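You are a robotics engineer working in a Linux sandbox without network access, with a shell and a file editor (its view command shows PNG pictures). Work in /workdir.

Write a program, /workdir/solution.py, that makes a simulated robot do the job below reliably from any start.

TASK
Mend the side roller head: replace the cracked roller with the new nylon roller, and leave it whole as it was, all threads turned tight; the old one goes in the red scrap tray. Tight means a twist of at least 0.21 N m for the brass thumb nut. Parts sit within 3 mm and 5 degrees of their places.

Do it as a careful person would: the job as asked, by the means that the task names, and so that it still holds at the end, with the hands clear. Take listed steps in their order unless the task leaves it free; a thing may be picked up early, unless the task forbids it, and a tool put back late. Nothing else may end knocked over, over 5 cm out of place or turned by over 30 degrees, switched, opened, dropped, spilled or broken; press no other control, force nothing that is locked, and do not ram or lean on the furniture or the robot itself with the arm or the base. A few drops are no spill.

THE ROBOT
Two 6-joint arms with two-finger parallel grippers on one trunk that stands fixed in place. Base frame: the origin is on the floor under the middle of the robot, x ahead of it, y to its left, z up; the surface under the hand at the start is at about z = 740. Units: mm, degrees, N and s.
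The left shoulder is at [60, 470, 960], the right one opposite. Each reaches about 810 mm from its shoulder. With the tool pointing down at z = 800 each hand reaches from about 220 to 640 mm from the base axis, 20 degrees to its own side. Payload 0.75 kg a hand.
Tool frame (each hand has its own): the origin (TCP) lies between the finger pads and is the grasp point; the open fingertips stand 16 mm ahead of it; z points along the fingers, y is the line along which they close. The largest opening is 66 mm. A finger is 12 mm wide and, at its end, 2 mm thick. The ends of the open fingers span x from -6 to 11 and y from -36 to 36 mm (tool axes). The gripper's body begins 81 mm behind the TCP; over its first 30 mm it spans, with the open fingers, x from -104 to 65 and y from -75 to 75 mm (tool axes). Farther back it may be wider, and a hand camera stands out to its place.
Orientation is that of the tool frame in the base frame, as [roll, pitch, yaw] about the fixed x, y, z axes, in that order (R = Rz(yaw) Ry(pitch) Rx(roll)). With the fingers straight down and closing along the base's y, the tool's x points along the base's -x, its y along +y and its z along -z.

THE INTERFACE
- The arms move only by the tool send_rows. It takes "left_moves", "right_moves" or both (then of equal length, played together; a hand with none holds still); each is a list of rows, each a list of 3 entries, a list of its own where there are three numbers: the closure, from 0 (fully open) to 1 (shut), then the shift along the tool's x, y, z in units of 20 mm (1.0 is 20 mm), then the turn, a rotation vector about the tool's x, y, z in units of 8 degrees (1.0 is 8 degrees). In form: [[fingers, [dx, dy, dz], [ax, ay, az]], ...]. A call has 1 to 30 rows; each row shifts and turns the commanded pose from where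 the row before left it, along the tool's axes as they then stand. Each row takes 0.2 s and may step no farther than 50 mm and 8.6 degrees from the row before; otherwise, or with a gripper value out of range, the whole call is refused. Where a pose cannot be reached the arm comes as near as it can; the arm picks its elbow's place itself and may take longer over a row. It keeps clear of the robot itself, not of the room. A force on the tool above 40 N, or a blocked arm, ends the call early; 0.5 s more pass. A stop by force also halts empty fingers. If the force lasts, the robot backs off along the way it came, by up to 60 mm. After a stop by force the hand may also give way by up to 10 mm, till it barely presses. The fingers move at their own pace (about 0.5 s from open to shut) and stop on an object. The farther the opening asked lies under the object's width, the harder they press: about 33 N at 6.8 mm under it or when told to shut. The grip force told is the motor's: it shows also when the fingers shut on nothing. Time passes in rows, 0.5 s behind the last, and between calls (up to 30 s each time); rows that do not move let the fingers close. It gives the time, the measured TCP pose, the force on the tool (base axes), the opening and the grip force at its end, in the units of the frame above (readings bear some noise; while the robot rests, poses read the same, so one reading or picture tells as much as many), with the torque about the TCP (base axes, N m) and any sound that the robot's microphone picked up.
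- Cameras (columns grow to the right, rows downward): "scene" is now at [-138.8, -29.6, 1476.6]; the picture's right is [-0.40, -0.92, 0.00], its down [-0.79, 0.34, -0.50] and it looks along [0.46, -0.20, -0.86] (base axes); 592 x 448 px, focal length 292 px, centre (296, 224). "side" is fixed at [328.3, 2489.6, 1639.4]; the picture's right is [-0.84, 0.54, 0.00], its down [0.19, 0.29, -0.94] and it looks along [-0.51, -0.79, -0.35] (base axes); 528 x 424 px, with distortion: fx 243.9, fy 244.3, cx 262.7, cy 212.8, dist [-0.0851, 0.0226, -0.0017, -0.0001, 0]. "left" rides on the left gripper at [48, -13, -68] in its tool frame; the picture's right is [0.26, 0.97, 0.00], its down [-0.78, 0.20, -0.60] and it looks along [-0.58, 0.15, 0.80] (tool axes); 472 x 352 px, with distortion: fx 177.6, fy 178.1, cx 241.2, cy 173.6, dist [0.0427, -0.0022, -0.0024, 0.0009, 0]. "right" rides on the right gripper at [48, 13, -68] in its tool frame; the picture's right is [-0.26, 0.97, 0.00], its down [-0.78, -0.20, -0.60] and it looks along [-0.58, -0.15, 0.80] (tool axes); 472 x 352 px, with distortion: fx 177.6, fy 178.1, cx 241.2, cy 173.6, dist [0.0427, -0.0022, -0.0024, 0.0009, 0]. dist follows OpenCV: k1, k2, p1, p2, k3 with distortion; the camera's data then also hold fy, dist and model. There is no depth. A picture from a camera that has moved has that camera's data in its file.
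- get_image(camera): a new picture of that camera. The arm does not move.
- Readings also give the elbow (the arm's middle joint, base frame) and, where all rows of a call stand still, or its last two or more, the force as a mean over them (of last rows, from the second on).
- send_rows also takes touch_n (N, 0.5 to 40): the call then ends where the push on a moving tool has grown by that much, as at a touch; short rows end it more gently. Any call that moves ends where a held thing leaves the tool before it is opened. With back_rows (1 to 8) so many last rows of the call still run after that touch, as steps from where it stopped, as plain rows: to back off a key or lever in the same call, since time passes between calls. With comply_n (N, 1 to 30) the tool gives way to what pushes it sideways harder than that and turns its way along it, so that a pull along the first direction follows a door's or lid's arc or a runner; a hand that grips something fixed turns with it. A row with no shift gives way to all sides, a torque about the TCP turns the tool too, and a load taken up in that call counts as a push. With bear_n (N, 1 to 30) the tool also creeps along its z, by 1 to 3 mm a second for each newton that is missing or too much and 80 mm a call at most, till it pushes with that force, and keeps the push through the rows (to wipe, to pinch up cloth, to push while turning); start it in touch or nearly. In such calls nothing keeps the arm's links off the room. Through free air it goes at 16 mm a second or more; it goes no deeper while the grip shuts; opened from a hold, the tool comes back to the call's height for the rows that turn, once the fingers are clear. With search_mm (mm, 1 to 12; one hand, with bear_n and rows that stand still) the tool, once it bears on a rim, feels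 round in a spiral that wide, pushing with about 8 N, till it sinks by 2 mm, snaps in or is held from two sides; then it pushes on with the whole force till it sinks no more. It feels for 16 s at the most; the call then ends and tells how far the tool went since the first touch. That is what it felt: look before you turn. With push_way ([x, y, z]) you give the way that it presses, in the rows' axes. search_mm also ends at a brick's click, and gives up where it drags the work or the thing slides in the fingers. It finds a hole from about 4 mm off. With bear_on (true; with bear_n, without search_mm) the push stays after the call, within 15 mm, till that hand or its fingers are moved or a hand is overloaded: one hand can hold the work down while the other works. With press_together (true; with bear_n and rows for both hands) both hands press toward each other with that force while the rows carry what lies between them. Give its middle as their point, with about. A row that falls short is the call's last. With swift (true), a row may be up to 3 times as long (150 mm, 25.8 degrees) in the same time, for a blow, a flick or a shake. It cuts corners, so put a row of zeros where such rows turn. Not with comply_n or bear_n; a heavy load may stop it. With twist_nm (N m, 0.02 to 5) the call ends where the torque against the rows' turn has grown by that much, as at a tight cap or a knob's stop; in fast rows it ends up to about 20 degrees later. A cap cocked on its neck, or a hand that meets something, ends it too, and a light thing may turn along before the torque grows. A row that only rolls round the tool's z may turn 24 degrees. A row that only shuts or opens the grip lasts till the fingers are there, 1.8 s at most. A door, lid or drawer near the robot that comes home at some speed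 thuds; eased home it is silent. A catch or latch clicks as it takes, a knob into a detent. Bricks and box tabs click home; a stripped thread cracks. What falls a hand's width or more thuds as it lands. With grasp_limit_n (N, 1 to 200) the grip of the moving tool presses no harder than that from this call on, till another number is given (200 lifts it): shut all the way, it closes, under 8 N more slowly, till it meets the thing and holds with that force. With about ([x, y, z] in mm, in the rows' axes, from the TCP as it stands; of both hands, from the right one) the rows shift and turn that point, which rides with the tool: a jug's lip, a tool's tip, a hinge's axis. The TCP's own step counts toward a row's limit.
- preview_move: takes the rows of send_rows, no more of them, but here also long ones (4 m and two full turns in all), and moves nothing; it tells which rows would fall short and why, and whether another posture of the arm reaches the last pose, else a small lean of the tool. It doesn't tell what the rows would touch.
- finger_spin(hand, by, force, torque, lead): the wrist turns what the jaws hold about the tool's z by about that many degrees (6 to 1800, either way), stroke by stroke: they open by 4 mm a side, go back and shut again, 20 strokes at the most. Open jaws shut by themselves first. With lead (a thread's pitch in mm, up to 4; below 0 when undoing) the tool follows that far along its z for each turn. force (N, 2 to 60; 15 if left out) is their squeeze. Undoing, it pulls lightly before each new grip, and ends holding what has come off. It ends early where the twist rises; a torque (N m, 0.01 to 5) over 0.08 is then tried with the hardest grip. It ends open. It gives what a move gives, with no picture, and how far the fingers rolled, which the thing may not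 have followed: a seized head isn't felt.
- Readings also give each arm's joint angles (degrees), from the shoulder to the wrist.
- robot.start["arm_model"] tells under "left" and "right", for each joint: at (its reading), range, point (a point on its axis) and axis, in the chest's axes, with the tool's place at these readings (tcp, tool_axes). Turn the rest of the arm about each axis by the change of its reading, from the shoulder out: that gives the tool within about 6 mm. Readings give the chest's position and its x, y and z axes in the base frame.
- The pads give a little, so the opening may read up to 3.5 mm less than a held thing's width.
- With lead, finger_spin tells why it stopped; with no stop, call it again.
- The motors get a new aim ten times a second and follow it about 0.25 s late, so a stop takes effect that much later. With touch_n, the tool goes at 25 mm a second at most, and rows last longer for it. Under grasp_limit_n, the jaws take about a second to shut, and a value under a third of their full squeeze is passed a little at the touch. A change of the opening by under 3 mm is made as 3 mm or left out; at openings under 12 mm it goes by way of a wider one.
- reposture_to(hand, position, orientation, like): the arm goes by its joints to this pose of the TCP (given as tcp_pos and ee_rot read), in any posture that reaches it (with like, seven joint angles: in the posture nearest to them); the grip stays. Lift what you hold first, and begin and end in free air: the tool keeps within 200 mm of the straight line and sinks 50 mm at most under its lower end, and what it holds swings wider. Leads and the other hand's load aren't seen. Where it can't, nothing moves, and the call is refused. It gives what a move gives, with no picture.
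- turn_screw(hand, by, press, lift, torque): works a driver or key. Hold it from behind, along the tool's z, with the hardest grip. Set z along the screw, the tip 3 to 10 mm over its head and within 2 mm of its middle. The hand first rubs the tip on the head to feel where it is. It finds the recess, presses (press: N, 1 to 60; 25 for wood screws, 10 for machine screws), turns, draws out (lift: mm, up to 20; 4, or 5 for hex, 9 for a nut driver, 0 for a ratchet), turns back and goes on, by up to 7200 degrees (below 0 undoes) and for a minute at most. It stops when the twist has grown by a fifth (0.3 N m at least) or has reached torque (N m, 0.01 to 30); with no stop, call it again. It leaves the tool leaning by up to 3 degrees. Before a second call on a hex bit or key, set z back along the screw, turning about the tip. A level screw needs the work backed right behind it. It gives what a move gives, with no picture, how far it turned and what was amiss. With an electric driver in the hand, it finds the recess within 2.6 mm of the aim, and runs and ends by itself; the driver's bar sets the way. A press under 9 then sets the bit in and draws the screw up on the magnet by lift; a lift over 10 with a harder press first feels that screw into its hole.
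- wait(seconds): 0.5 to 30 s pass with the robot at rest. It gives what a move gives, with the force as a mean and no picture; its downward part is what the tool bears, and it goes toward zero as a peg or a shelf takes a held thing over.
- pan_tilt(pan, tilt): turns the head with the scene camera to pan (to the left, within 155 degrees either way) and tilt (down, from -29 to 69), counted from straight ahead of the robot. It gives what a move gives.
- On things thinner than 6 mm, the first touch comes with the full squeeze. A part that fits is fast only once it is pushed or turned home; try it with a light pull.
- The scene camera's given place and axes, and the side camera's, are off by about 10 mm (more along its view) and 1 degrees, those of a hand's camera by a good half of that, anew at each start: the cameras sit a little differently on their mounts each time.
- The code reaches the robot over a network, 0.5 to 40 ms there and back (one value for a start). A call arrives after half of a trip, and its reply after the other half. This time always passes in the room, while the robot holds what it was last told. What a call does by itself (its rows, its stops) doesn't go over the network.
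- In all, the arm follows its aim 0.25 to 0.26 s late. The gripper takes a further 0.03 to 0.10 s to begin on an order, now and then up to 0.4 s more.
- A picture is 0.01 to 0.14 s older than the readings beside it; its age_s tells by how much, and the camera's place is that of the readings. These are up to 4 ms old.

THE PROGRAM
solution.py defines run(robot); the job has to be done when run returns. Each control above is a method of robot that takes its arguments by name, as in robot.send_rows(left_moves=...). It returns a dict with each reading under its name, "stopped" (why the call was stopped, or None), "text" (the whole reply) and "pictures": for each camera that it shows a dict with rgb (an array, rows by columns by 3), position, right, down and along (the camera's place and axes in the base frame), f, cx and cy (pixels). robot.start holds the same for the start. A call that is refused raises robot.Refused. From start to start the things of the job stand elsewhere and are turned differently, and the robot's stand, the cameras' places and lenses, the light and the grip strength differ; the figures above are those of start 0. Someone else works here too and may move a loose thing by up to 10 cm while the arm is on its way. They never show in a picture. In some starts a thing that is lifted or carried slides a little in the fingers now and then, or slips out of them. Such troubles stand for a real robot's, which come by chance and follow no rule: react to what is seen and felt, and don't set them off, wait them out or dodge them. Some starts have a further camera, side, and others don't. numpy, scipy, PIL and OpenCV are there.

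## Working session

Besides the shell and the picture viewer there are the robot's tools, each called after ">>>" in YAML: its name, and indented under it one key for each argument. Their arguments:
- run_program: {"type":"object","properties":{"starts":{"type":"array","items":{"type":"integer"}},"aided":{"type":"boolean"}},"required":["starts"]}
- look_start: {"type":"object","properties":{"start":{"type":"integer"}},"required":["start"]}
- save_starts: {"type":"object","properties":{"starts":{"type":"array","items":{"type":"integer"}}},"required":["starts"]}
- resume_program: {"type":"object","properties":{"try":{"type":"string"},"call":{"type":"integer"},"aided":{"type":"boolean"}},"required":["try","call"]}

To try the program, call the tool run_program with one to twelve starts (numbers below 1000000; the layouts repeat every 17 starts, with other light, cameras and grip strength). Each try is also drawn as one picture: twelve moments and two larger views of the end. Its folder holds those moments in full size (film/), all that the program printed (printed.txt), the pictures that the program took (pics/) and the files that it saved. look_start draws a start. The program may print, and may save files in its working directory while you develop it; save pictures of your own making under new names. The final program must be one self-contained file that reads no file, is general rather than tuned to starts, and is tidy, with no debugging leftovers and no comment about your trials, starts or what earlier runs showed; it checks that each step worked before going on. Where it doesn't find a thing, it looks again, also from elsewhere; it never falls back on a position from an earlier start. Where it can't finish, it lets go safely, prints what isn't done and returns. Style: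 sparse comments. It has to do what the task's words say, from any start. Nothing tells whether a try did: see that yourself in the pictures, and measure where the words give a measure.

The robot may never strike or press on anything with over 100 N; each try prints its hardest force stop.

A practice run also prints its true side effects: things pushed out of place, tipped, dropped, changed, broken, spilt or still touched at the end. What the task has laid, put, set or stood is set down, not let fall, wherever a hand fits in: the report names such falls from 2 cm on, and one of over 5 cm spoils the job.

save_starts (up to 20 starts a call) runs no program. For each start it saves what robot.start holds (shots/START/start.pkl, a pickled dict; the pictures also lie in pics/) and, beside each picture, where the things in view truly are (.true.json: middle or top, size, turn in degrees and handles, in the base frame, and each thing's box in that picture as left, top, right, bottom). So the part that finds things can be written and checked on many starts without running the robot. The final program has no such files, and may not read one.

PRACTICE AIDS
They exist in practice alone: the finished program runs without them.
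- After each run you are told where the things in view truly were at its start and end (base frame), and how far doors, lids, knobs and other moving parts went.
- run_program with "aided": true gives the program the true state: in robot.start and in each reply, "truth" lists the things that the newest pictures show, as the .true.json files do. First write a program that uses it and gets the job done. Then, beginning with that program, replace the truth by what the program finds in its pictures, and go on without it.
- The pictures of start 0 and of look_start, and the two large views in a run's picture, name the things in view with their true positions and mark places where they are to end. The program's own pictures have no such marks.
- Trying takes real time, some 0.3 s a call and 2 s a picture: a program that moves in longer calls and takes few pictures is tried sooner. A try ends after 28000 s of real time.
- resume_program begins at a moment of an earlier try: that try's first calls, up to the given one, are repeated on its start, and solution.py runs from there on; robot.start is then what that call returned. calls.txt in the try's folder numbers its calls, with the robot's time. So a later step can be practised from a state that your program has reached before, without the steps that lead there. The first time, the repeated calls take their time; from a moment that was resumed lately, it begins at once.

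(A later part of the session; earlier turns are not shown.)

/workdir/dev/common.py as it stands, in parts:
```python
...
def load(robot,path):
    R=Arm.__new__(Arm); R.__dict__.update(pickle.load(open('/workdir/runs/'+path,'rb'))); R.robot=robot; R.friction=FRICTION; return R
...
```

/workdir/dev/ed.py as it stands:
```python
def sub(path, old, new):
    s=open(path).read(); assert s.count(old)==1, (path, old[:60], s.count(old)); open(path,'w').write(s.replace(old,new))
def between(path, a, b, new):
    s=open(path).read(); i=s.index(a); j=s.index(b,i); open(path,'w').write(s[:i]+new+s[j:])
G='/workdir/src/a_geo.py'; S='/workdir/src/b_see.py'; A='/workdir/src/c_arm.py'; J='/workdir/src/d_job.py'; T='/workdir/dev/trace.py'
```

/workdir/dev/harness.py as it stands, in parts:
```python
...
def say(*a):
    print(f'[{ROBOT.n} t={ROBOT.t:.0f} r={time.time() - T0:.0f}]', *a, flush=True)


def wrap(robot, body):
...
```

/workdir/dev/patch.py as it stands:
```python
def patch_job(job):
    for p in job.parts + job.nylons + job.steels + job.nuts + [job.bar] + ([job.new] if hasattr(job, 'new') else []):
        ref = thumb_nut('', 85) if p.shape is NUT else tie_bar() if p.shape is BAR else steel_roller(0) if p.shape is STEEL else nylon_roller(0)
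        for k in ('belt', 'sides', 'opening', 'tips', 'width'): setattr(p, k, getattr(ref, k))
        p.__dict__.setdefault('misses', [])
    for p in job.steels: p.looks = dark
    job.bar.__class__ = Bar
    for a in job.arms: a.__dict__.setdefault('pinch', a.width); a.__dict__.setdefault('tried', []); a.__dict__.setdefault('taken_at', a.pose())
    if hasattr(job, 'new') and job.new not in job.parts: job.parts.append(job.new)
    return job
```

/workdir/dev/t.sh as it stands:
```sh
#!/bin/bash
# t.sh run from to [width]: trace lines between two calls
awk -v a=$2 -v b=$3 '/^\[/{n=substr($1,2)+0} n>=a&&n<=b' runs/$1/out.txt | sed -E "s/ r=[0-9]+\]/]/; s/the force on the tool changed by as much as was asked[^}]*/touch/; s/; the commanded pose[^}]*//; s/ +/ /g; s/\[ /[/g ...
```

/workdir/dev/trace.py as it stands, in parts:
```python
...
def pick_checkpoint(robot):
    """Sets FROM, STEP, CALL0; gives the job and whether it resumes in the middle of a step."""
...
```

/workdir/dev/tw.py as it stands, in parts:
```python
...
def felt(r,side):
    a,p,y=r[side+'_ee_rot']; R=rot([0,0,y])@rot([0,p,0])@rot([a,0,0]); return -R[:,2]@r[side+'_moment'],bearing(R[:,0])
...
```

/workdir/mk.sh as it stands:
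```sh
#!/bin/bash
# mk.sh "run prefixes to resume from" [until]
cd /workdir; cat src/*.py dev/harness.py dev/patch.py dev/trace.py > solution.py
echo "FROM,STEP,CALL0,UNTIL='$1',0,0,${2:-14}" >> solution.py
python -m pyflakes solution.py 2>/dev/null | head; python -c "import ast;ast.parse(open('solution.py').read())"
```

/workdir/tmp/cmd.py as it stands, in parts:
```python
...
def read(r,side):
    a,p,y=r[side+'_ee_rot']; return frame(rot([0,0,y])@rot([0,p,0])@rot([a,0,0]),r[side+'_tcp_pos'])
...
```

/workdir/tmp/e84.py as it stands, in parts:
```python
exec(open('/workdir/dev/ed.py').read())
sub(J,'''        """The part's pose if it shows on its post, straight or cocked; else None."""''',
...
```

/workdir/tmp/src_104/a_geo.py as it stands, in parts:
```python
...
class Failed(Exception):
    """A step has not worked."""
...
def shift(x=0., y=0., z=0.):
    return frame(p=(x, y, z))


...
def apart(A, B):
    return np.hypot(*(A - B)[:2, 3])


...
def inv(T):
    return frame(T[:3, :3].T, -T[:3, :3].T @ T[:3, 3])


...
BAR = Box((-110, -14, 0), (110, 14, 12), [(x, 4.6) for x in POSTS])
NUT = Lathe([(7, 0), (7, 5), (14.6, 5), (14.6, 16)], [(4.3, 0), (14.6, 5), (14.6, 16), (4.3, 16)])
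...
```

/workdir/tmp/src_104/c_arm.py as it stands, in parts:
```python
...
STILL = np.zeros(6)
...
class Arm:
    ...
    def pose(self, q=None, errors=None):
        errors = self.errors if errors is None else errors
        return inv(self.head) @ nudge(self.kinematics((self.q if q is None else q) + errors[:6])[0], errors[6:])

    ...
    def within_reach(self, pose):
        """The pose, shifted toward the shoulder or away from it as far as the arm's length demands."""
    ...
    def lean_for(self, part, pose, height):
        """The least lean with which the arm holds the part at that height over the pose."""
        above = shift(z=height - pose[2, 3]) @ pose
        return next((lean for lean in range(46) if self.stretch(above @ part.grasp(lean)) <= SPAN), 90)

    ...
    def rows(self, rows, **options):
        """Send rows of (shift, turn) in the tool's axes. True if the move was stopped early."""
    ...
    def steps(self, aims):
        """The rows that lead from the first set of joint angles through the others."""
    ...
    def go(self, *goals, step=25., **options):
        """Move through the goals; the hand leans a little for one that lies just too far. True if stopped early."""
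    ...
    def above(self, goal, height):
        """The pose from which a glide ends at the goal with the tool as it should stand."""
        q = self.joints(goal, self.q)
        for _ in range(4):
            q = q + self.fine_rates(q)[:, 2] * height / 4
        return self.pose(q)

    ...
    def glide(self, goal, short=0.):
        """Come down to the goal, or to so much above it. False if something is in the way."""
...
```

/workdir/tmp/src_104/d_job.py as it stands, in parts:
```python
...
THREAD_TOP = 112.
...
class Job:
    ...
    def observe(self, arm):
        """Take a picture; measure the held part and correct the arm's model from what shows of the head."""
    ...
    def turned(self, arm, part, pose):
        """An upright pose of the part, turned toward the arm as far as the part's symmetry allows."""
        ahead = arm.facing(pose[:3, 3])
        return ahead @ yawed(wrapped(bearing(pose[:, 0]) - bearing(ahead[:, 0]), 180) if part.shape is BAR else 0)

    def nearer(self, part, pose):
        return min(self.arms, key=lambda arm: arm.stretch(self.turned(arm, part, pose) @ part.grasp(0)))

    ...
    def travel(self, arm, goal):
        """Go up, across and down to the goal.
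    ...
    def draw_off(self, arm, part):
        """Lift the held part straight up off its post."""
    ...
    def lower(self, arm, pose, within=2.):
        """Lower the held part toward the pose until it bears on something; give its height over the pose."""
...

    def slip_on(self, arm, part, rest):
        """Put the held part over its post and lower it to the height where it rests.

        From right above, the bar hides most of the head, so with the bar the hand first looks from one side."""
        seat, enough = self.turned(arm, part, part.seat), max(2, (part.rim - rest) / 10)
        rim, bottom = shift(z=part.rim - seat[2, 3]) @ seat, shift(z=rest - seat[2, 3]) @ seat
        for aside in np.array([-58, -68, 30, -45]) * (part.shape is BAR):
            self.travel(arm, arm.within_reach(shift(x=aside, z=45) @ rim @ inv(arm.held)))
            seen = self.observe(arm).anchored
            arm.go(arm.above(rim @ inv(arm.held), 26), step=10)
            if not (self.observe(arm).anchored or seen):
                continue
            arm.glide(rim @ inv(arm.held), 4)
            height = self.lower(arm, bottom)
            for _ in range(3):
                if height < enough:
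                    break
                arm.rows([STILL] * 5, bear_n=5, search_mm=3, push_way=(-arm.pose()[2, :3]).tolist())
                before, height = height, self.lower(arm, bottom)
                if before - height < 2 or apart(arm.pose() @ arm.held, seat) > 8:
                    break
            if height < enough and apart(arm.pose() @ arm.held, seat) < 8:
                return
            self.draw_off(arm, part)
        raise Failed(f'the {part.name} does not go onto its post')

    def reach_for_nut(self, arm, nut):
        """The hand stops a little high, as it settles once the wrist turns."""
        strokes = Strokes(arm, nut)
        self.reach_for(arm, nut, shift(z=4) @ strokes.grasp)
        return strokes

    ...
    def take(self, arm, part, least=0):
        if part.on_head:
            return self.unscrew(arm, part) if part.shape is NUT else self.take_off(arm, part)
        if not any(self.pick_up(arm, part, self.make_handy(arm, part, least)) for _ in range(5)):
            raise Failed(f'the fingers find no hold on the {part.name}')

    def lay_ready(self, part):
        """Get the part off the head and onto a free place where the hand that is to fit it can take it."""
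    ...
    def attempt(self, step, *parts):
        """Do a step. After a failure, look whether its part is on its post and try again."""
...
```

```bash
cd /workdir && cat src/*.py > solution.py; for r in 107_start220 107_start216; do echo $r; grep -n "checkpoint" runs/$r/out.txt | tr '\n' ';' | sed -E 's/[0-9]+:\[[0-9]+ t=[0-9]+ r=[0-9]+\] ===== checkpoint//g'; echo; grep FAILED runs/$r/out.txt; done; dev/t.sh 107_start220 295 345 250 | grep -v stroke
```

```text
107_start220
 0 call 0; 1 call 22; 2 call 47; 3 call 123; 4 call 160; 5 call 179; 6 call 199; 7 call 223; 8 call 255; 9 call 293; 10 call 316; 11 call 384; 12 call 503; 13 call 519; 14 call 552;
107_start216
 0 call 0; 1 call 22; 2 call 29; 3 call 71; 4 call 110; 5 call 130; 6 call 150; 7 call 174; 8 call 206; 9 call 234; 10 call 263; 11 call 324; 12 call 386; 13 call 403; 14 call 421;
[295 t=613] observe R -> view(free) 
[295 t=613] spot R tie bar [-110.1 -298.8 0.8] fit_any_way -> True [-109.3 -298.1 0.8] tilt0 TRUE [-103. -301. 7.]t0 part q0.86 n305 x[-0.6 0.8 -0. 0. -0.2 0.2] | part q0.86 n305 x[-0.1 6.9 -1.2 30. -0.1 0.1] | part q0.86 n305 x[-0.1 0.8 -1.2 0. -0.2
[295 t=613] make_handy R tie bar 6 -> (72.52 6 0) tcp[-132.6 -302. 147.4] w65.9 F[-0.1, 0.0, 1.2] tw-0.00
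[298 t=619] observe R -> view head q0.74 n941 x[0.4 1. -0.1 -0.1 -0.1 0.]
[298 t=619] spot R tie bar [-109.3 -298.1 0.8] fit_part -> True [-110. -299.1 0.9] tilt0 TRUE [-103. -301. 7.]t0 part q1.00 n163 x[1. -0.7 0.1 0. -0.2 -0.1] | part q0.88 n83 x[-0.1 0.1 -0.7 -1.1 0.5 0.] | part q0.86 n107 x[1.8 0.4 -0.5 -0. 0.4 -0.]
[300 t=622] close_in R tie bar <lambda> array -> True tcp[-110. -299.9 20.9] w47.9 F[-2.0, -0.8, 0.9] tw-0.02
[301 t=623] clasp R tie bar -> True tcp[-108.9 -299.2 20.4] w27.7 load[-108.8 -299.1 0.9] tilt[0. -0.2] yaw-89.69 F[-1.0, -0.9, 2.1] tw-0.01
[303 t=624] observe R -> view part q1.00 n140 x[-0.1 -0.1 -0.1 0.1 -0.1 -0.1] | head q0.69 n513 x[-0.2 0.2 0.4 0. 0. 0.]
[303 t=624] pick_up R tie bar (72.52 6 0) -> True tcp[-110.2 -299.8 47.] w27.7 load[-110.3 -299.7 27.4] tilt[-0.3 0.1] yaw-89.51 F[-0.5, -0.2, -4.5] tw-0.01
[305 t=630] observe R -> view part q0.97 n140 x[-0.3 0.1 -0.3 -0.1 0.1 0.1] | head q0.81 n223 x[-0.4 -0.1 -0.4 0. 0. -0.]
[307 t=632] observe R -> view part q0.96 n140 x[0.2 -0.2 0.3 0. -0.1 -0.1] | head q0.94 n101 x[-0.7 0.2 0.2 0. 0.2 0.]
[310 t=634] glide [0.1 -0.3 138.7] 4 -> True tcp[0.7 -0.2 139.9] w27.7 load[0.5 -0.1 120.3] tilt[-0.3 0.3] yaw-90.16 F[3.6, 3.1, -2.1] tw-0.01
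[311 t=636] NOTE {'stopped in row 3 (right hand)': "touch} 
[312 t=638] NOTE {'stopped in row 8 (right hand)': "touch} 
[312 t=638] lower R [0. 0. 93.] -> 1.49 tcp[0.5 0. 114.1] w27.7 load[0.4 0.4 94.5] tilt[0.1 -0.2] yaw-90.02 F[-5.1, -4.5, -1.6] tw0.00
[312 t=638] slip_on R tie bar 93.00 -> None tcp[0.5 0. 114.1] w27.7 load[0.4 0.4 94.5] tilt[0.1 -0.2] yaw-90.02 F[-5.1, -4.5, -1.6] tw0.00
[313 t=639] let_go R [0. 0. 93.] True -> None tcp[1. 0.6 115.] w47.5 F[-4.8, -4.5, -0.4] tw0.01
[316 t=644] observe R -> view head q0.71 n992 x[0.2 -0.6 0.8 -0. 0.1 -0.1]
[316 t=644] pose_on_post R view tie bar -> [0.6 0.7 92.9] tilt1.2 part q0.89 n277 x[-0.7 0.6 -0.1 1.2 -0.3 -0.1] | part q0.85 n275 x[0. 0.1 -5.4 1.3 -0.4 -0.1] | part q0.39 n271 x[-0.3 -0.4 -5.5 0.1 -0.1 0.]
[316 t=644] ===== checkpoint 10 call 316
[316 t=644] ===== refit and tighten the right thumb nut
[318 t=647] observe R -> view head q0.80 n988 x[-0.1 0.2 0.1 -0. -0. 0.1]
[318 t=647] spot R right thumb nut [-127.2 -119.8 1.] fit_any_way -> True [-126.9 -119.4 1.1] tilt0 TRUE [-104. 196. 9.]t0 [-120. -122. 9.]t0 part q0.89 n97 x[-0.4 0.2 0.2 0.2 0.2 0.] | part q0.89 n97 x[0.3 0.4 0. 0.2 0. -0.] | part q0.88 n129 x[-1. 
[318 t=647] make_handy R right thumb nut 0 -> (-25 4 0) tcp[-136.3 -128.2 97.2] w47.5 F[0.5, 0.3, 0.3] tw-0.02
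[321 t=651] observe R -> view head q0.82 n495 x[0.1 -0.1 -0.3 -0. -0. 0.]
[321 t=651] spot R right thumb nut [-126.9 -119.4 1.1] fit_part -> True [-127.2 -119.2 1.3] tilt0 TRUE [-104. 196. 9.]t0 [-120. -122. 9.]t0 part q0.97 n96 x[-0.4 0.2 0.2 0.4 0.7 -0.]
[323 t=654] close_in R right thumb nut <lambda> array -> True tcp[-129.9 -120.4 20.2] w47.5 F[-1.5, -1.3, 1.2] tw-0.03
[324 t=655] clasp R right thumb nut -> True tcp[-129. -119.6 20.] w29.2 load[-127.2 -119.1 1.3] tilt[0.1 0.] F[-2.3, -1.6, 2.0] tw-0.01
[326 t=657] observe R -> view part q0.89 n65 x[-0.7 -0.1 0.1 -0.4 -1.3 -0.] | head q0.78 n355 x[0.1 -0.2 0.4 -0. -0. -0.]
[326 t=657] pick_up R right thumb nut (-25 4 0) -> True tcp[-129.2 -120. 46.8] w29.2 load[-126.9 -119.1 28.1] tilt[-0.1 1.4] F[0.6, 1.3, -3.0] tw0.03
[328 t=660] observe R -> view part q0.91 n65 x[-0.1 -0.1 -0.1 -0.3 0.2 -0.] | head q0.79 n886 x[-0.6 -0.5 0.3 -0.1 0.3 0.]
[330 t=661] observe R -> view part q0.92 n66 x[-0.1 -0. -0.1 -0.2 0. -0.] | head q0.75 n813 x[-0.5 -0.1 0.1 -0. 0.1 0.]
[335 t=666] glide [-2.5 -86.8 137.8] 4 -> True tcp[-2.9 -86.4 142.2] w29.2 load[-0.7 -84.8 123.4] tilt[-0.3 0.9] F[0.9, 1.3, 0.4] tw0.03
[336 t=667] NOTE {'stopped in row 4 (right hand)': "touch} 
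[337 t=668] NOTE {'stopped in row 3 (right hand)': "touch} 
[337 t=668] lower R [0. -85. 112.] -> 0.24 tcp[-3. -87. 131.] w29.2 load[-0.5 -85.2 112.2] tilt[0.1 0.2] F[-2.3, -1.2, 0.6] tw0.01
[337 t=668] slip_on R right thumb nut 112.00 -> None tcp[-3. -87. 131.] w29.2 load[-0.5 -85.2 112.2] tilt[0.1 0.2] F[-2.3, -1.2, 0.6] tw0.01
[338 t=670] let_go R [0. -85. 112.] True -> None tcp[-2.9 -86.9 131.] w49.0 F[-0.4, -0.9, 1.2] tw0.01
[342 t=673] observe R -> view head q0.82 n768 x[-0.3 -0.2 0.1 -0. 0.1 0.1]
[344 t=675] observe R -> view head q0.83 n653 x[-0.4 -0.2 0. 0. 0.1 0.]
```

```bash
cd /workdir && cat > solution.py <<'EOF'
def run(robot):
    s=robot.start
    print({k:v for k,v in s.items() if k not in('pictures','truth','arm_model','text') and not k.startswith('left') and not k.startswith('chest')})
    r=robot.get_image(camera='right')
    t=r['truth']; t=t if isinstance(t,list) else t['things']
    for a in t:
        if 'brass' in a['name']: print(a)
EOF
python - <<'EOF'
import pickle
L=pickle.load(open('/workdir/runs/107_start220/log.pkl','rb'))
for n in range(327,339):
    name,k,r=L[n]
    if name=='send_rows': print(n,r['right_tcp_pos'],r['right_ee_rot'],r['right_joint angles'],r['right_width'],r['right_ft_force'])
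    else:
        t=r['truth']; t=t if isinstance(t,list) else t['things']; print(n,[(a['centre'],a['tilt']) for a in t if 'brass' in a['name']])
EOF
```

```text
327 [497.2, -151.7, 922.3] [-178.7, 7.2, -144.3] [36.6, 34.8, 0.0, 65.1, -1.4, 72.9, 1.2] 29.2 [-3.9, -3.4, -2.1]
328 [([389.0, 129.0, 748.0], 0), ([500.0, -155.0, 911.0], 1)]
329 [498.2, -152.6, 905.1] [-178.2, 5.0, -143.6] [36.6, 37.5, 0.0, 63.7, -1.9, 73.9, 0.6] 29.2 [-3.6, -2.1, -2.2]
330 [([389.0, 129.0, 748.0], 0), ([501.0, -156.0, 894.0], 1)]
331 [499.3, -151.8, 902.0] [-178.2, 5.1, -143.6] [36.6, 37.8, 0.0, 63.7, -1.9, 73.5, 0.6] 29.2 [-0.7, -0.6, -0.1]
332 [499.1, -151.3, 895.7] [-178.2, 5.3, -143.5] [36.6, 37.9, 0.0, 64.7, -1.9, 72.1, 0.7] 29.2 [1.6, 0.9, -0.4]
333 [498.0, -151.2, 891.7] [-178.5, 5.4, -143.9] [36.6, 37.9, 0.0, 65.5, -1.6, 71.3, 1.0] 29.2 [1.7, 0.1, 0.8]
334 [497.8, -151.1, 886.7] [-178.5, 5.7, -143.9] [36.6, 37.9, 0.0, 66.5, -1.6, 70.0, 1.0] 29.2 [0.4, 1.3, 0.4]
335 [497.1, -151.3, 882.8] [-178.5, 5.7, -143.9] [36.6, 38.0, 0.0, 67.2, -1.6, 69.2, 1.0] 29.2 [0.9, 1.3, 0.4]
336 [496.5, -152.3, 874.9] [-178.6, 6.1, -143.9] [36.6, 38.0, 0.0, 68.7, -1.6, 67.2, 1.0] 29.2 [0.1, 0.0, -2.6]
337 [497.1, -151.8, 871.7] [-178.4, 6.5, -143.8] [36.7, 38.0, 0.0, 69.3, -1.8, 66.2, 1.1] 29.2 [-2.3, -1.2, 0.6]
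338 [497.2, -151.7, 871.7] [-178.4, 6.5, -143.8] [36.7, 38.0, 0.0, 69.3, -1.8, 66.2, 1.1] 49.0 [-0.4, -0.9, 1.2]
```

>>> resume_program:
  try: "104_start220"
  call: 317
  aided: true

```text
start 220: the program ran to its end; ended at 639 s after 1 calls; force stops 0; side effects: former nut is still touched; picture: runs/108_start220/film.png
truly, at the start (base frame, mm): nylon roller middle [500.0, 15.0, 784.0], turned -90.0 degrees; steel roller middle [500.0, 15.0, 818.0], turned -90.0 degrees; nylon roller middle [541.0, 160.0, 760.0], turned 70.0 degrees; steel roller middle [500.0, -70.0, 818.0], turned -90.0 degrees; nylon roller middle [500.0, -155.0, 784.0], turned -90.0 degrees; steel roller middle [500.0, -155.0, 818.0], turned -90.0 degrees; tie bar middle [500.0, -70.0, 839.0], turned -90.0 degrees; brass thumb nut middle [500.0, 15.0, 853.0], turned -90.0 degrees; brass thumb nut middle [500.0, -155.0, 853.0], turned -90.0 degrees; cracked roller middle [500.0, -70.0, 784.0], turned -90.0 degrees; former scrap top [515.0, -345.0, 744.0], turned -90.0 degrees; red scrap tray middle [515.0, -345.0, 755.0], turned -90.0 degrees; hose spigot middle [483.0, 336.0, 765.0], turned -90.0 degrees; roller leaflet middle [719.0, 5.0, 873.0], turned -92.0 degrees; vent cap middle [623.0, 336.0, 757.0], turned 90.0 degrees
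truly, at the end (base frame, mm): nylon roller middle [500.0, 15.0, 784.0], turned -90.0 degrees; steel roller middle [500.0, 15.0, 818.0], turned -90.0 degrees; nylon roller middle [500.0, -70.0, 784.0], turned 28.0 degrees; steel roller middle [500.0, -70.0, 818.0], turned -92.0 degrees; nylon roller middle [500.0, -155.0, 784.0], turned -90.0 degrees; steel roller middle [500.0, -155.0, 818.0], turned -90.0 degrees; tie bar middle [501.0, -70.0, 839.0], turned -90.0 degrees; brass thumb nut middle [393.0, 126.0, 748.0], turned 34.0 degrees; brass thumb nut middle [503.0, -153.0, 893.0], turned -143.0 degrees; cracked roller middle [517.0, -345.0, 764.0], turned -118.0 degrees; former scrap top [515.0, -345.0, 744.0], turned -90.0 degrees; red scrap tray middle [515.0, -345.0, 755.0], turned -90.0 degrees; roller leaflet middle [719.0, 5.0, 873.0], turned -92.0 degrees; hose spigot middle [483.0, 336.0, 765.0], turned -90.0 degrees; vent cap middle [623.0, 336.0, 757.0], turned 90.0 degrees
{'stopped': None, 'time_s': 638.8, 'right_tcp_pos': [499.3, -150.8, 904.5], 'right_ee_rot': [-178.6, 4.5, -143.9], 'right_ft_force': [-3.7, -2.7, -0.5], 'right_moment': [0.02, 0.01, 0.0], 'right_width': 28.4, 'right_gripper_force': 32.5, 'right_joint angles': [36.5, 38.3, 0.0, 62.3, -1.4, 75.0, 0.7], 'right_elbow': [246.8, -332.1, 1159.0], "right joints allow a turn about the tool's z of": [170.0, -170.0]}
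{'name': 'brass thumb nut', 'centre': [393.0, 126.0, 748.0], 'size': [30.0, 30.0, 16.0], 'yaw': 34.0, 'tilt': 0, 'foot_top_z': [740.0, 756.0]}
{'name': 'brass thumb nut', 'centre': [503.0, -153.0, 893.0], 'size': [30.0, 30.0, 16.0], 'yaw': -143.0, 'tilt': 1, 'foot_top_z': [885.0, 902.0]}
```

>>> resume_program:
  try: "104_start220"
  call: 322
  aided: true

```text
start 220: the program ran to its end; ended at 643 s after 1 calls; force stops 0; side effects: former nut is still touched; picture: runs/109_start220/film.png
truly, at the start (base frame, mm): nylon roller middle [500.0, 15.0, 784.0], turned -90.0 degrees; steel roller middle [500.0, 15.0, 818.0], turned -90.0 degrees; nylon roller middle [541.0, 160.0, 760.0], turned 70.0 degrees; steel roller middle [500.0, -70.0, 818.0], turned -90.0 degrees; nylon roller middle [500.0, -155.0, 784.0], turned -90.0 degrees; steel roller middle [500.0, -155.0, 818.0], turned -90.0 degrees; tie bar middle [500.0, -70.0, 839.0], turned -90.0 degrees; brass thumb nut middle [500.0, 15.0, 853.0], turned -90.0 degrees; brass thumb nut middle [500.0, -155.0, 853.0], turned -90.0 degrees; cracked roller middle [500.0, -70.0, 784.0], turned -90.0 degrees; former scrap top [515.0, -345.0, 744.0], turned -90.0 degrees; red scrap tray middle [515.0, -345.0, 755.0], turned -90.0 degrees; hose spigot middle [483.0, 336.0, 765.0], turned -90.0 degrees; roller leaflet middle [719.0, 5.0, 873.0], turned -92.0 degrees; vent cap middle [623.0, 336.0, 757.0], turned 90.0 degrees
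truly, at the end (base frame, mm): nylon roller middle [500.0, 15.0, 784.0], turned -90.0 degrees; steel roller middle [500.0, 15.0, 818.0], turned -90.0 degrees; nylon roller middle [500.0, -70.0, 784.0], turned 28.0 degrees; steel roller middle [500.0, -70.0, 818.0], turned -92.0 degrees; nylon roller middle [500.0, -155.0, 784.0], turned -90.0 degrees; steel roller middle [500.0, -155.0, 818.0], turned -90.0 degrees; tie bar middle [501.0, -70.0, 839.0], turned -90.0 degrees; brass thumb nut middle [501.0, -156.0, 871.0], turned -144.0 degrees; cracked roller middle [517.0, -345.0, 764.0], turned -118.0 degrees; former scrap top [515.0, -345.0, 744.0], turned -90.0 degrees; red scrap tray middle [515.0, -345.0, 755.0], turned -90.0 degrees; roller leaflet middle [719.0, 5.0, 873.0], turned -92.0 degrees; hose spigot middle [483.0, 336.0, 765.0], turned -90.0 degrees; black thumb nut middle [560.0, 336.0, 756.0], turned 90.0 degrees; vent cap middle [623.0, 336.0, 757.0], turned 90.0 degrees
{'stopped': None, 'time_s': 642.7, 'right_tcp_pos': [497.4, -153.4, 882.4], 'right_ee_rot': [-178.7, 4.8, -144.0], 'right_ft_force': [0.0, 0.0, -0.1], 'right_moment': [-0.02, 0.03, -0.01], 'right_width': 28.4, 'right_gripper_force': 32.4, 'right_joint angles': [36.4, 38.4, 0.0, 66.3, -1.4, 70.5, 0.9], 'right_elbow': [247.8, -332.1, 1158.0], "right joints allow a turn about the tool's z of": [170.0, -170.0]}
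{'name': 'brass thumb nut', 'centre': [501.0, -156.0, 871.0], 'size': [30.0, 30.0, 16.0], 'yaw': -144.0, 'tilt': 1, 'foot_top_z': [863.0, 880.0]}
```

>>> resume_program:
  try: "104_start220"
  call: 323
  aided: true

```text
start 220: the program ran to its end; ended at 644 s after 1 calls; force stops 0; side effects: former nut is still touched; picture: runs/110_start220/film.png
truly, at the start (base frame, mm): nylon roller middle [500.0, 15.0, 784.0], turned -90.0 degrees; steel roller middle [500.0, 15.0, 818.0], turned -90.0 degrees; nylon roller middle [541.0, 160.0, 760.0], turned 70.0 degrees; steel roller middle [500.0, -70.0, 818.0], turned -90.0 degrees; nylon roller middle [500.0, -155.0, 784.0], turned -90.0 degrees; steel roller middle [500.0, -155.0, 818.0], turned -90.0 degrees; tie bar middle [500.0, -70.0, 839.0], turned -90.0 degrees; brass thumb nut middle [500.0, 15.0, 853.0], turned -90.0 degrees; brass thumb nut middle [500.0, -155.0, 853.0], turned -90.0 degrees; cracked roller middle [500.0, -70.0, 784.0], turned -90.0 degrees; former scrap top [515.0, -345.0, 744.0], turned -90.0 degrees; red scrap tray middle [515.0, -345.0, 755.0], turned -90.0 degrees; hose spigot middle [483.0, 336.0, 765.0], turned -90.0 degrees; roller leaflet middle [719.0, 5.0, 873.0], turned -92.0 degrees; vent cap middle [623.0, 336.0, 757.0], turned 90.0 degrees
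truly, at the end (base frame, mm): nylon roller middle [500.0, 15.0, 784.0], turned -90.0 degrees; steel roller middle [500.0, 15.0, 818.0], turned -90.0 degrees; nylon roller middle [500.0, -70.0, 784.0], turned 28.0 degrees; steel roller middle [500.0, -70.0, 818.0], turned -92.0 degrees; nylon roller middle [500.0, -155.0, 784.0], turned -90.0 degrees; steel roller middle [500.0, -155.0, 818.0], turned -90.0 degrees; tie bar middle [501.0, -70.0, 839.0], turned -90.0 degrees; brass thumb nut middle [504.0, -154.0, 867.0], turned -144.0 degrees; cracked roller middle [517.0, -345.0, 764.0], turned -118.0 degrees; former scrap top [515.0, -345.0, 744.0], turned -90.0 degrees; red scrap tray middle [515.0, -345.0, 755.0], turned -90.0 degrees; roller leaflet middle [719.0, 5.0, 873.0], turned -92.0 degrees; hose spigot middle [483.0, 336.0, 765.0], turned -90.0 degrees; black thumb nut middle [560.0, 336.0, 756.0], turned 90.0 degrees; vent cap middle [623.0, 336.0, 757.0], turned 90.0 degrees
{'stopped': "stopped in row 5 (right hand): the force on the tool changed by as much as was asked; the commanded pose now lies on the row's line, as far along as the tool got", 'time_s': 644.3, 'right_tcp_pos': [499.5, -151.8, 877.9], 'right_ee_rot': [-178.7, 6.3, -144.0], 'right_ft_force': [-0.7, -0.4, 0.7], 'right_moment': [0.05, -0.04, -0.01], 'right_width': 28.4, 'right_gripper_force': 32.0, 'right_joint angles': [36.4, 38.2, 0.0, 67.7, -1.4, 67.9, 0.9], 'right_elbow': [246.8, -332.1, 1159.0], "right joints allow a turn about the tool's z of": [170.0, -170.0], 'stopped in row 5 (right hand)': "the force on the tool changed by as much as was asked; the commanded pose now lies on the row's line, as far along as the tool got"}
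{'name': 'brass thumb nut', 'centre': [504.0, -154.0, 867.0], 'size': [30.0, 30.0, 16.0], 'yaw': -144.0, 'tilt': 4, 'foot_top_z': [858.0, 876.0]}
```

```bash
cd /workdir && python - <<'EOF'
exec(open('/workdir/dev/ed.py').read())
sub(J,'''    def slip_on(self, arm, part, rest):
''','''    def feel_for_post(self, arm, rim):
        """A part that has caught on the post's tip slides aside there, so it is centred before it is pressed."""
        if (arm.pose() @ arm.held)[2, 3] > rim[2, 3] - 2.5:
            arm.go(arm.above(rim @ inv(arm.held), 18), step=8)
            self.observe(arm)
            arm.glide(rim @ inv(arm.held), 1.5)
        arm.rows([STILL] * 5, bear_n=5, search_mm=3, push_way=(-arm.pose()[2, :3]).tolist())

    def slip_on(self, arm, part, rest):
''')
sub(J,'''                arm.rows([STILL] * 5, bear_n=5, search_mm=3, push_way=(-arm.pose()[2, :3]).tolist())
                before, height''','''                self.feel_for_post(arm, rim)
                before, height''')
EOF
cat > dev/rim.py <<'EOF'


# ================= rim landing test (practice only) =================
def old_feel(self,arm,rim): arm.rows([STILL] * 5, bear_n=5, search_mm=3, push_way=(-arm.pose()[2, :3]).tolist())
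new_feel=Job.feel_for_post
def rimtest(robot):
    job,broken=pick_checkpoint(robot)
    part=job.steps()[STEP-1][2]; arm=job.nearer(part,part.seat); seat=part.seat
    rest=THREAD_TOP if part.shape is NUT else seat[2,3]
    def get(part): job.take(arm,part,arm.lean_for(part,job.turned(arm,part,part.seat),part.rim+26))
    job.attempt(get,part)
    for k in range(N):
      for mode in MODES:
        a=np.radians(k*360/N+17); bias=BIAS*np.array([np.cos(a),np.sin(a)]); felt=[]
        def feel(self,arm,rim):
            P=arm.pose()@arm.held; felt.append((P-seat)[:2,3].round(1).tolist()+[round(P[2,3]-rim[2,3],1)])
            (old_feel if mode=='old' else new_feel)(self,arm,rim)
        Job.feel_for_post=feel; part.seat=shift(*bias)@seat; t0=ROBOT.t
        try:
            job.slip_on(arm,part,rest); part.seat=seat
            job.observe(arm); say('RESULT',mode,'ok',bias.round(1),f'{ROBOT.t-t0:.0f}s',felt,[(a['centre'],a['tilt']) for a in (ROBOT.truth if isinstance(ROBOT.truth,list) else ROBOT.truth['things']) if ('brass' if part.shape is NUT else 'bar') in a['name'] and a['centre'][2]>800])
            job.draw_off(arm,part)
        except Failed as e:
            part.seat=seat; say('RESULT',mode,'FAIL',bias.round(1),f'{ROBOT.t-t0:.0f}s',felt,e)
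            Job.feel_for_post=new_feel
            def step(part,first=[1]):
                if first: first.pop(); raise Failed('resumed')
                if part.on_head: job.lay_ready(part)
                get(part)
            job.attempt(step,part)
    say('ALL DONE')
def run(robot): wrap(robot,rimtest)
EOF
./mk.sh "107 089" 14; cat dev/rim.py >> solution.py; echo "N,BIAS,MODES=8,2.0,('new','old')" >> solution.py; python -m pyflakes solution.py | head
```

```text
python3.13: No module named pyflakes
```

>>> resume_program:
  try: "107_start220"
  call: 316
  aided: true

```text
start 220: the program ran to its end; ended at 1089 s after 225 calls; force stops 0; side effects: none; picture: runs/111_start220/film.png
truly, at the start (base frame, mm): nylon roller middle [500.0, 15.0, 784.0], turned -90.0 degrees; steel roller middle [500.0, 15.0, 818.0], turned -90.0 degrees; nylon roller middle [541.0, 160.0, 760.0], turned 70.0 degrees; steel roller middle [500.0, -70.0, 818.0], turned -90.0 degrees; nylon roller middle [500.0, -155.0, 784.0], turned -90.0 degrees; steel roller middle [500.0, -155.0, 818.0], turned -90.0 degrees; tie bar middle [500.0, -70.0, 839.0], turned -90.0 degrees; brass thumb nut middle [500.0, 15.0, 853.0], turned -90.0 degrees; brass thumb nut middle [500.0, -155.0, 853.0], turned -90.0 degrees; cracked roller middle [500.0, -70.0, 784.0], turned -90.0 degrees; former scrap top [515.0, -345.0, 744.0], turned -90.0 degrees; red scrap tray middle [515.0, -345.0, 755.0], turned -90.0 degrees; hose spigot middle [483.0, 336.0, 765.0], turned -90.0 degrees; roller leaflet middle [719.0, 5.0, 873.0], turned -92.0 degrees; vent cap middle [623.0, 336.0, 757.0], turned 90.0 degrees
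truly, at the end (base frame, mm): nylon roller middle [500.0, 15.0, 784.0], turned -90.0 degrees; nylon roller middle [500.0, -70.0, 784.0], turned 28.0 degrees; steel roller middle [500.0, -70.0, 818.0], turned -93.0 degrees; nylon roller middle [500.0, -155.0, 784.0], turned -90.0 degrees; steel roller middle [500.0, -155.0, 818.0], turned -90.0 degrees; tie bar middle [500.0, -69.0, 839.0], turned -90.0 degrees; brass thumb nut middle [562.0, 74.0, 748.0], turned 156.0 degrees; cracked roller middle [516.0, -343.0, 764.0], turned -118.0 degrees; former scrap top [515.0, -345.0, 744.0], turned -90.0 degrees; roller leaflet middle [719.0, 5.0, 873.0], turned -92.0 degrees; hose spigot middle [483.0, 336.0, 765.0], turned -90.0 degrees; black thumb nut middle [560.0, 408.0, 756.0], turned 90.0 degrees; drain plug middle [493.0, 408.0, 765.0], turned -90.0 degrees; red scrap tray middle [515.0, -345.0, 755.0], turned -90.0 degrees; carton leaflet middle [624.0, 50.0, 518.0], turned -90.0 degrees
       ~~~~~~~~~~~~~^^^^^^
  File "solution.py", line 1904, in g
    try: r=f(self,*a,**k)
           ~^^^^^^^^^^^^^
  File "solution.py", line 1386, in any_hold
    raise Failed(f'the {part.name} lies where no hand can take it')
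<run_path>.Failed: the right thumb nut lies where no hand can take it
```

```bash
cd /workdir && grep -E "RESULT" runs/111_start220/out.txt | sed -E 's/ r=[0-9]+//; s/np.float64//g' | cut -c1-200; n=$(grep "RESULT.*FAIL" runs/111_start220/out.txt | head -1 | sed -E 's/^\[([0-9]+).*/\1/'); dev/t.sh 111_start220 $((n-22)) $((n+1)) 230
```

```text
[31 t=693] RESULT new ok [1.9 0.6] 37s [[1.9, 0.3, (-0.7)]] [([500.0, -155.0, 861.0], 1)]
[49 t=713] RESULT old ok [1.9 0.6] 18s [[-0.2, 0.4, (-0.2)]] [([500.0, -155.0, 860.0], 0)]
[74 t=738] RESULT new ok [0.9 1.8] 23s [[-0.9, 1.2, (-0.0)]] [([500.0, -155.0, 860.0], 0)]
[91 t=763] RESULT old ok [0.9 1.8] 24s [[1.1, 3.5, (-0.1)]] [([500.0, -155.0, 860.0], 0)]
[115 t=788] RESULT new ok [-0.6  1.9] 23s [[-0.9, 2.8, (0.1)]] [([500.0, -155.0, 860.0], 0)]
[130 t=804] RESULT old FAIL [-0.6  1.9] 14s [[-1.6, 1.3, (-0.5)]] a part has slipped in the right hand
[109 t=779] observe R -> view part q0.95 n60 x[0. -0.1 0. -0. -0.1 -0.] | head q0.67 n754 x[-0.3 -0.3 -0.2 -0.1 0. 0.]
[112 t=782] glide [-8.8 -89.4 137.2] 1.50 -> True tcp[-8. -90.2 140.1] w25.2 load[-0.2 -83.9 121.7] tilt[0.1 1.2] F[0.6, 0.6, 0.1] tw0.01
[113 t=787] NOTE {'the right tool went since the first touch': [-3.3, -2.8, -6.8], 'stopped in row 5 (right hand)': 'it sank and bears again, or is held from two sides} tcp[-10.3 -92.6 130.7] w24.1 load[-2.4 -86.1 112.4] tilt[0.4 
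[114 t=788] NOTE {'stopped in row 3 (right hand)': "touch} 
[114 t=788] lower R [-0.6 -83.1 112.] -> 0.43 tcp[-10.3 -92.6 130.7] w24.1 load[-2.3 -86.2 112.4] tilt[0.3 0.7] F[-2.4, -1.8, 3.4] tw0.01
[114 t=788] slip_on R right thumb nut 112.00 -> None tcp[-10.3 -92.6 130.7] w24.1 load[-2.3 -86.2 112.4] tilt[0.3 0.7] F[-2.4, -1.8, 3.4] tw0.01
[115 t=788] observe R -> view part q0.89 n57 x[-1.2 -0.1 0.7 0.2 -0.7 0.] | head q0.67 n639 x[-0. -0. -0. 0. -0. -0.]
[115 t=788] RESULT new ok [-0.6 1.9] 23s [[-0.9, 2.8, np.float64(0.1)]] [([500.0, -155.0, 860.0], 0)]
[117 t=790] observe R -> view part q0.93 n57 x[-0.6 0.1 -0.3 -0.2 0.1 -0.] | head q0.65 n752 x[-0. -0. 0.3 0.1 0. -0.]
[117 t=790] draw_off R right thumb nut -> None tcp[-9.1 -92.6 143.6] w23.8 load[0.6 -85.2 125.8] tilt[-0.4 0.2] F[0.1, 0.5, -2.8] tw0.03
[119 t=791] observe R -> view part q0.95 n57 x[-0.4 0. -0.2 -0. 0.7 -0.] | head q0.71 n899 x[-0.1 -0.2 0.2 -0.1 0.2 -0.]
[121 t=792] observe R -> view part q0.95 n57 x[-0.3 0.2 -0.2 0.1 0.3 -0.] | head q0.71 n878 x[-0.4 0.2 0.3 0. 0.1 0.]
[127 t=798] glide [-10.9 -90.7 137.4] 4 -> True tcp[-10.8 -91.2 141.4] w23.8 load[-0.4 -83.6 123.1] tilt[-0. -0.4] F[1.1, 1.4, 1.1] tw0.02
[128 t=799] NOTE {'stopped in row 4 (right hand)': "touch} 
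[129 t=800] NOTE {'stopped in row 3 (right hand)': "touch} 
[129 t=800] lower R [-0.6 -83.1 112.] -> 6.51 tcp[-11.9 -91.3 136.9] w23.8 load[-1.6 -83.7 118.5] tilt[0. 0.] F[-1.5, -1.5, 0.3] tw0.03
[130 t=804] NOTE {'the right tool went since the first touch': [-4.4, -3.2, -4.6], 'stopped in row 5 (right hand)': 'the held thing left the tool} tcp[-15.1 -93.4 132.3] w0.0 load[-4.9 -85.8 113.9] tilt[-0.1 0.2] F[-1.7, -1.3, -0.
[130 t=804] slip_on R right thumb nut 112.00 RAISED Failed a part has slipped in the right hand
[130 t=804] RESULT old FAIL [-0.6 1.9] 14s [[-1.6, 1.3, np.float64(-0.5)]] a part has slipped in the right hand
Trying again because resumed.
```

```bash
cd /workdir && cp tmp/src_104/d_job.py src/d_job.py && python - <<'EOF'
exec(open('/workdir/dev/ed.py').read())
between(J,'''    def slip_on(self, arm, part, rest):
''','''    def reach_for_nut(''','''    def sink(self, arm, part, bottom):
        """Lower the held part down its post, feeling round where it sticks. True if it gets to the bottom.

        A nut that has caught on the post's tip is not rubbed there, as that would work it out of the fingers."""
        height, enough = self.lower(arm, bottom), max(2, (part.rim - bottom[2, 3]) / 10)
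        for _ in range(3):
            if height < enough or part.shape is NUT and bottom[2, 3] + height > part.rim - 3:
                break
            arm.rows([STILL] * 5, bear_n=5, search_mm=3, push_way=(-arm.pose()[2, :3]).tolist())
            before, height = height, self.lower(arm, bottom)
            if before - height < 2 or apart(arm.pose() @ arm.held, bottom) > 8:
                break
        return height < enough and apart(arm.pose() @ arm.held, bottom) < 8

    def slip_on(self, arm, part, rest):
        """Put the held part over its post and lower it to the height where it rests; after misses, aim a little off.

        From right above, the bar hides most of the head, so with the bar the hand first looks from one side."""
        for aside, off in zip((-58, -68, 30, -45, -58), ((0, 0), (0, 0), (-1.2, 0), (.6, 1), (.6, -1))):
            seat = shift(*off) @ self.turned(arm, part, part.seat)
            rim = shift(z=part.rim - seat[2, 3]) @ seat @ inv(arm.held)
            self.travel(arm, arm.within_reach(shift(x=aside * (part.shape is BAR), z=45) @ rim))
            seen = self.observe(arm).anchored
            arm.go(arm.above(rim @ inv(arm.held), 26), step=10)
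            if not (self.observe(arm).anchored or seen):
                continue
            arm.glide(rim @ inv(arm.held), 4)
            if self.sink(arm, part, shift(z=rest - seat[2, 3]) @ seat):
                return
            self.draw_off(arm, part)
        raise Failed(f'the {part.name} does not go onto its post')

''')
sub(J,'''            rim = shift(z=part.rim - seat[2, 3]) @ seat @ inv(arm.held)
            self.travel(arm, arm.within_reach(shift(x=aside * (part.shape is BAR), z=45) @ rim))
''','''            rim, bottom = (shift(z=height - seat[2, 3]) @ seat for height in (part.rim, rest))
            self.travel(arm, arm.within_reach(shift(x=aside * (part.shape is BAR), z=45) @ rim @ inv(arm.held)))
''')
sub(J,"self.sink(arm, part, shift(z=rest - seat[2, 3]) @ seat)","self.sink(arm, part, bottom)")
EOF
cat > dev/rim.py <<'EOF'


# ================= rim landing test (practice only) =================
def rimtest(robot):
    job,broken=pick_checkpoint(robot)
    part=job.steps()[STEP-1][2]; arm=job.nearer(part,part.seat); seat=part.seat
    rest=THREAD_TOP if part.shape is NUT else seat[2,3]
    def get(part): job.take(arm,part,arm.lean_for(part,job.turned(arm,part,part.seat),part.rim+26))
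    job.attempt(get,part); sink=Job.sink
    for k,r in enumerate(BIAS):
        a=np.radians(k*135+17); bias=r*np.array([np.cos(a),np.sin(a)]); felt=[]
        def s(self,arm,part,bottom):
            P=arm.pose()@arm.held; ok=sink(self,arm,part,bottom); felt.append(f'{(P-seat)[:2,3].round(1)}{"+" if ok else "-"}'); return ok
        Job.sink=s; part.seat=shift(*bias)@seat; t0=ROBOT.t
        try:
            job.slip_on(arm,part,rest); part.seat=seat; P=arm.pose()@arm.held
            say('RESULT ok',bias.round(1),f'{ROBOT.t-t0:.0f}s w{arm.width} x{arm.held[0,3]:.1f} end{(P-seat)[:2,3].round(1)}',*felt)
            job.draw_off(arm,part)
        except Failed as e:
            part.seat=seat; say('RESULT FAIL',bias.round(1),f'{ROBOT.t-t0:.0f}s w{arm.width} x{arm.held[0,3]:.1f}',*felt,e)
            def step(part,first=[1]):
                if first: first.pop(); raise Failed('resumed')
                if part.on_head: job.lay_ready(part)
                get(part)
            job.attempt(step,part)
    say('ALL DONE')
def run(robot): wrap(robot,rimtest)
EOF
./mk.sh "107 089" 14; cat dev/rim.py >> solution.py; echo "BIAS=[0]*4+[1.5]*8+[2.2]*4" >> solution.py
```

```text
(no output)
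```

>>> resume_program:
  try: "107_start220"
  call: 316

```text
start 220: the program ran to its end; ended at 1367 s after 741 calls; force stops 0; side effects: former nut is still touched; picture: runs/112_start220/film.png
truly, at the start (base frame, mm): nylon roller middle [500.0, 15.0, 784.0], turned -90.0 degrees; steel roller middle [500.0, 15.0, 818.0], turned -90.0 degrees; nylon roller middle [541.0, 160.0, 760.0], turned 70.0 degrees; steel roller middle [500.0, -70.0, 818.0], turned -90.0 degrees; nylon roller middle [500.0, -155.0, 784.0], turned -90.0 degrees; steel roller middle [500.0, -155.0, 818.0], turned -90.0 degrees; tie bar middle [500.0, -70.0, 839.0], turned -90.0 degrees; brass thumb nut middle [500.0, 15.0, 853.0], turned -90.0 degrees; brass thumb nut middle [500.0, -155.0, 853.0], turned -90.0 degrees; cracked roller middle [500.0, -70.0, 784.0], turned -90.0 degrees; former scrap top [515.0, -345.0, 744.0], turned -90.0 degrees; red scrap tray middle [515.0, -345.0, 755.0], turned -90.0 degrees; hose spigot middle [483.0, 336.0, 765.0], turned -90.0 degrees; roller leaflet middle [719.0, 5.0, 873.0], turned -92.0 degrees; vent cap middle [623.0, 336.0, 757.0], turned 90.0 degrees
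truly, at the end (base frame, mm): nylon roller middle [500.0, 15.0, 784.0], turned -90.0 degrees; steel roller middle [500.0, 15.0, 818.0], turned -90.0 degrees; nylon roller middle [500.0, -70.0, 784.0], turned 28.0 degrees; steel roller middle [500.0, -70.0, 818.0], turned -93.0 degrees; nylon roller middle [500.0, -155.0, 784.0], turned -90.0 degrees; steel roller middle [500.0, -155.0, 818.0], turned -90.0 degrees; tie bar middle [501.0, -69.0, 839.0], turned -90.0 degrees; brass thumb nut middle [498.0, -156.0, 873.0], turned -10.0 degrees; cracked roller middle [516.0, -343.0, 764.0], turned -118.0 degrees; former scrap top [515.0, -345.0, 744.0], turned -90.0 degrees; red scrap tray middle [515.0, -345.0, 755.0], turned -90.0 degrees; roller leaflet middle [719.0, 5.0, 873.0], turned -92.0 degrees; hose spigot middle [483.0, 336.0, 765.0], turned -90.0 degrees; black thumb nut middle [560.0, 336.0, 756.0], turned 90.0 degrees; vent cap middle [623.0, 336.0, 757.0], turned 90.0 degrees
```

```bash
cd /workdir && grep -hE "RESULT" runs/112_*/out.txt | sed -E 's/ r=[0-9]+//; s/ +/ /g; s/\[ /[/g; s/ \]/]/g' | cut -c1-200
```

```text
[20 t=667] RESULT ok [0. 0.] 11s w29.2 x-0.6 end[-0.3 -0.1] [-0.9 0.1]+
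[34 t=680] RESULT ok [-0. 0.] 10s w29.2 x-0.9 end[-0.7 0.] [-1.8 -0.5]+
[49 t=694] RESULT ok [0. -0.] 11s w29.2 x-0.9 end[-1.4 -0.5] [0.2 0.1]+
[78 t=720] RESULT ok [0. 0.] 25s w29.2 x-0.8 end[-0.6 0.2] [0.2 -0.4]- [-1.2 -1.4]+
[93 t=734] RESULT ok [-1.4 -0.4] 12s w29.2 x-0.8 end[-0.8 -0.1] [-2.4 0.1]+
[138 t=774] RESULT ok [1.3 -0.7] 37s w29.2 x-1.1 end[-1. -0.4] [1.8 -1.3]- [1.1 -1.4]- [0.5 0.]+
[213 t=840] RESULT FAIL [-0.4 1.4] 64s w29.2 x-0.9 [-0.9 0.8]- [-0.5 1.]- [-1.4 1.6]- [0.4 2.9]- [-1.4 0.2]- the right thumb nut does not go onto its post
[245 t=879] RESULT ok [-0.7 -1.3] 12s w29.2 x-0.0 end[-1. -0.4] [-1.2 -1.3]+
[320 t=943] RESULT FAIL [1.4 0.4] 63s w28.8 x0.5 [2.3 0.1]- [0.8 0.2]- [-0.4 -0.2]- [0.9 0.1]- [2.4 -0.5]- the right thumb nut does not go onto its post
[351 t=984] RESULT ok [-1.3 0.7] 12s w28.8 x-0.4 end[-1. -0.1] [-2.5 -0.1]+
[406 t=1033] RESULT ok [0.4 -1.4] 46s w28.8 x-0.2 end[-1.5 -0.6] [-0.7 -1.8]- [-0.4 -1.3]- [-1.3 -2.8]- [0.8 -0.9]+
[449 t=1070] RESULT ok [0.7 1.3] 36s w28.8 x-0.0 end[-1.1 0.] [0.1 0.4]- [-0.1 1.6]- [-1.3 1.5]+
[454 t=1076] RESULT FAIL [0.7 1.3] 42s w49.3 x-0.0 [0.1 0.4]- [-0.1 1.6]- [-1.3 1.5]+ the right thumb nut does not come off its post
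[541 t=1181] RESULT ok [-2.1 -0.6] 23s w28.1 x-1.6 end[-0.8 -0.] [-3.3 -1.2]- [-3. -0.5]+
[618 t=1248] RESULT FAIL [1.9 -1.] 64s w28.1 x-1.2 [0.7 -1.1]- [0.2 -2.4]- [-0.7 -2.4]- [2.8 -0.3]- [2.5 -1.9]- the right thumb nut does not go onto its post
[681 t=1315] RESULT ok [-0.6 2.1] 40s w28.1 x-1.1 end[-0.6 0.1] [0.5 3.4]- [-1.8 1.5]- [-2.2 0.8]+
[739 t=1365] RESULT ok [-1. -1.9] 48s w28.1 x-2.0 end[-0.6 0.1] [-1.4 -1.9]- [-0.9 -2.9]- [-2.7 -2.4]- [-0.6 -1.3]+
```

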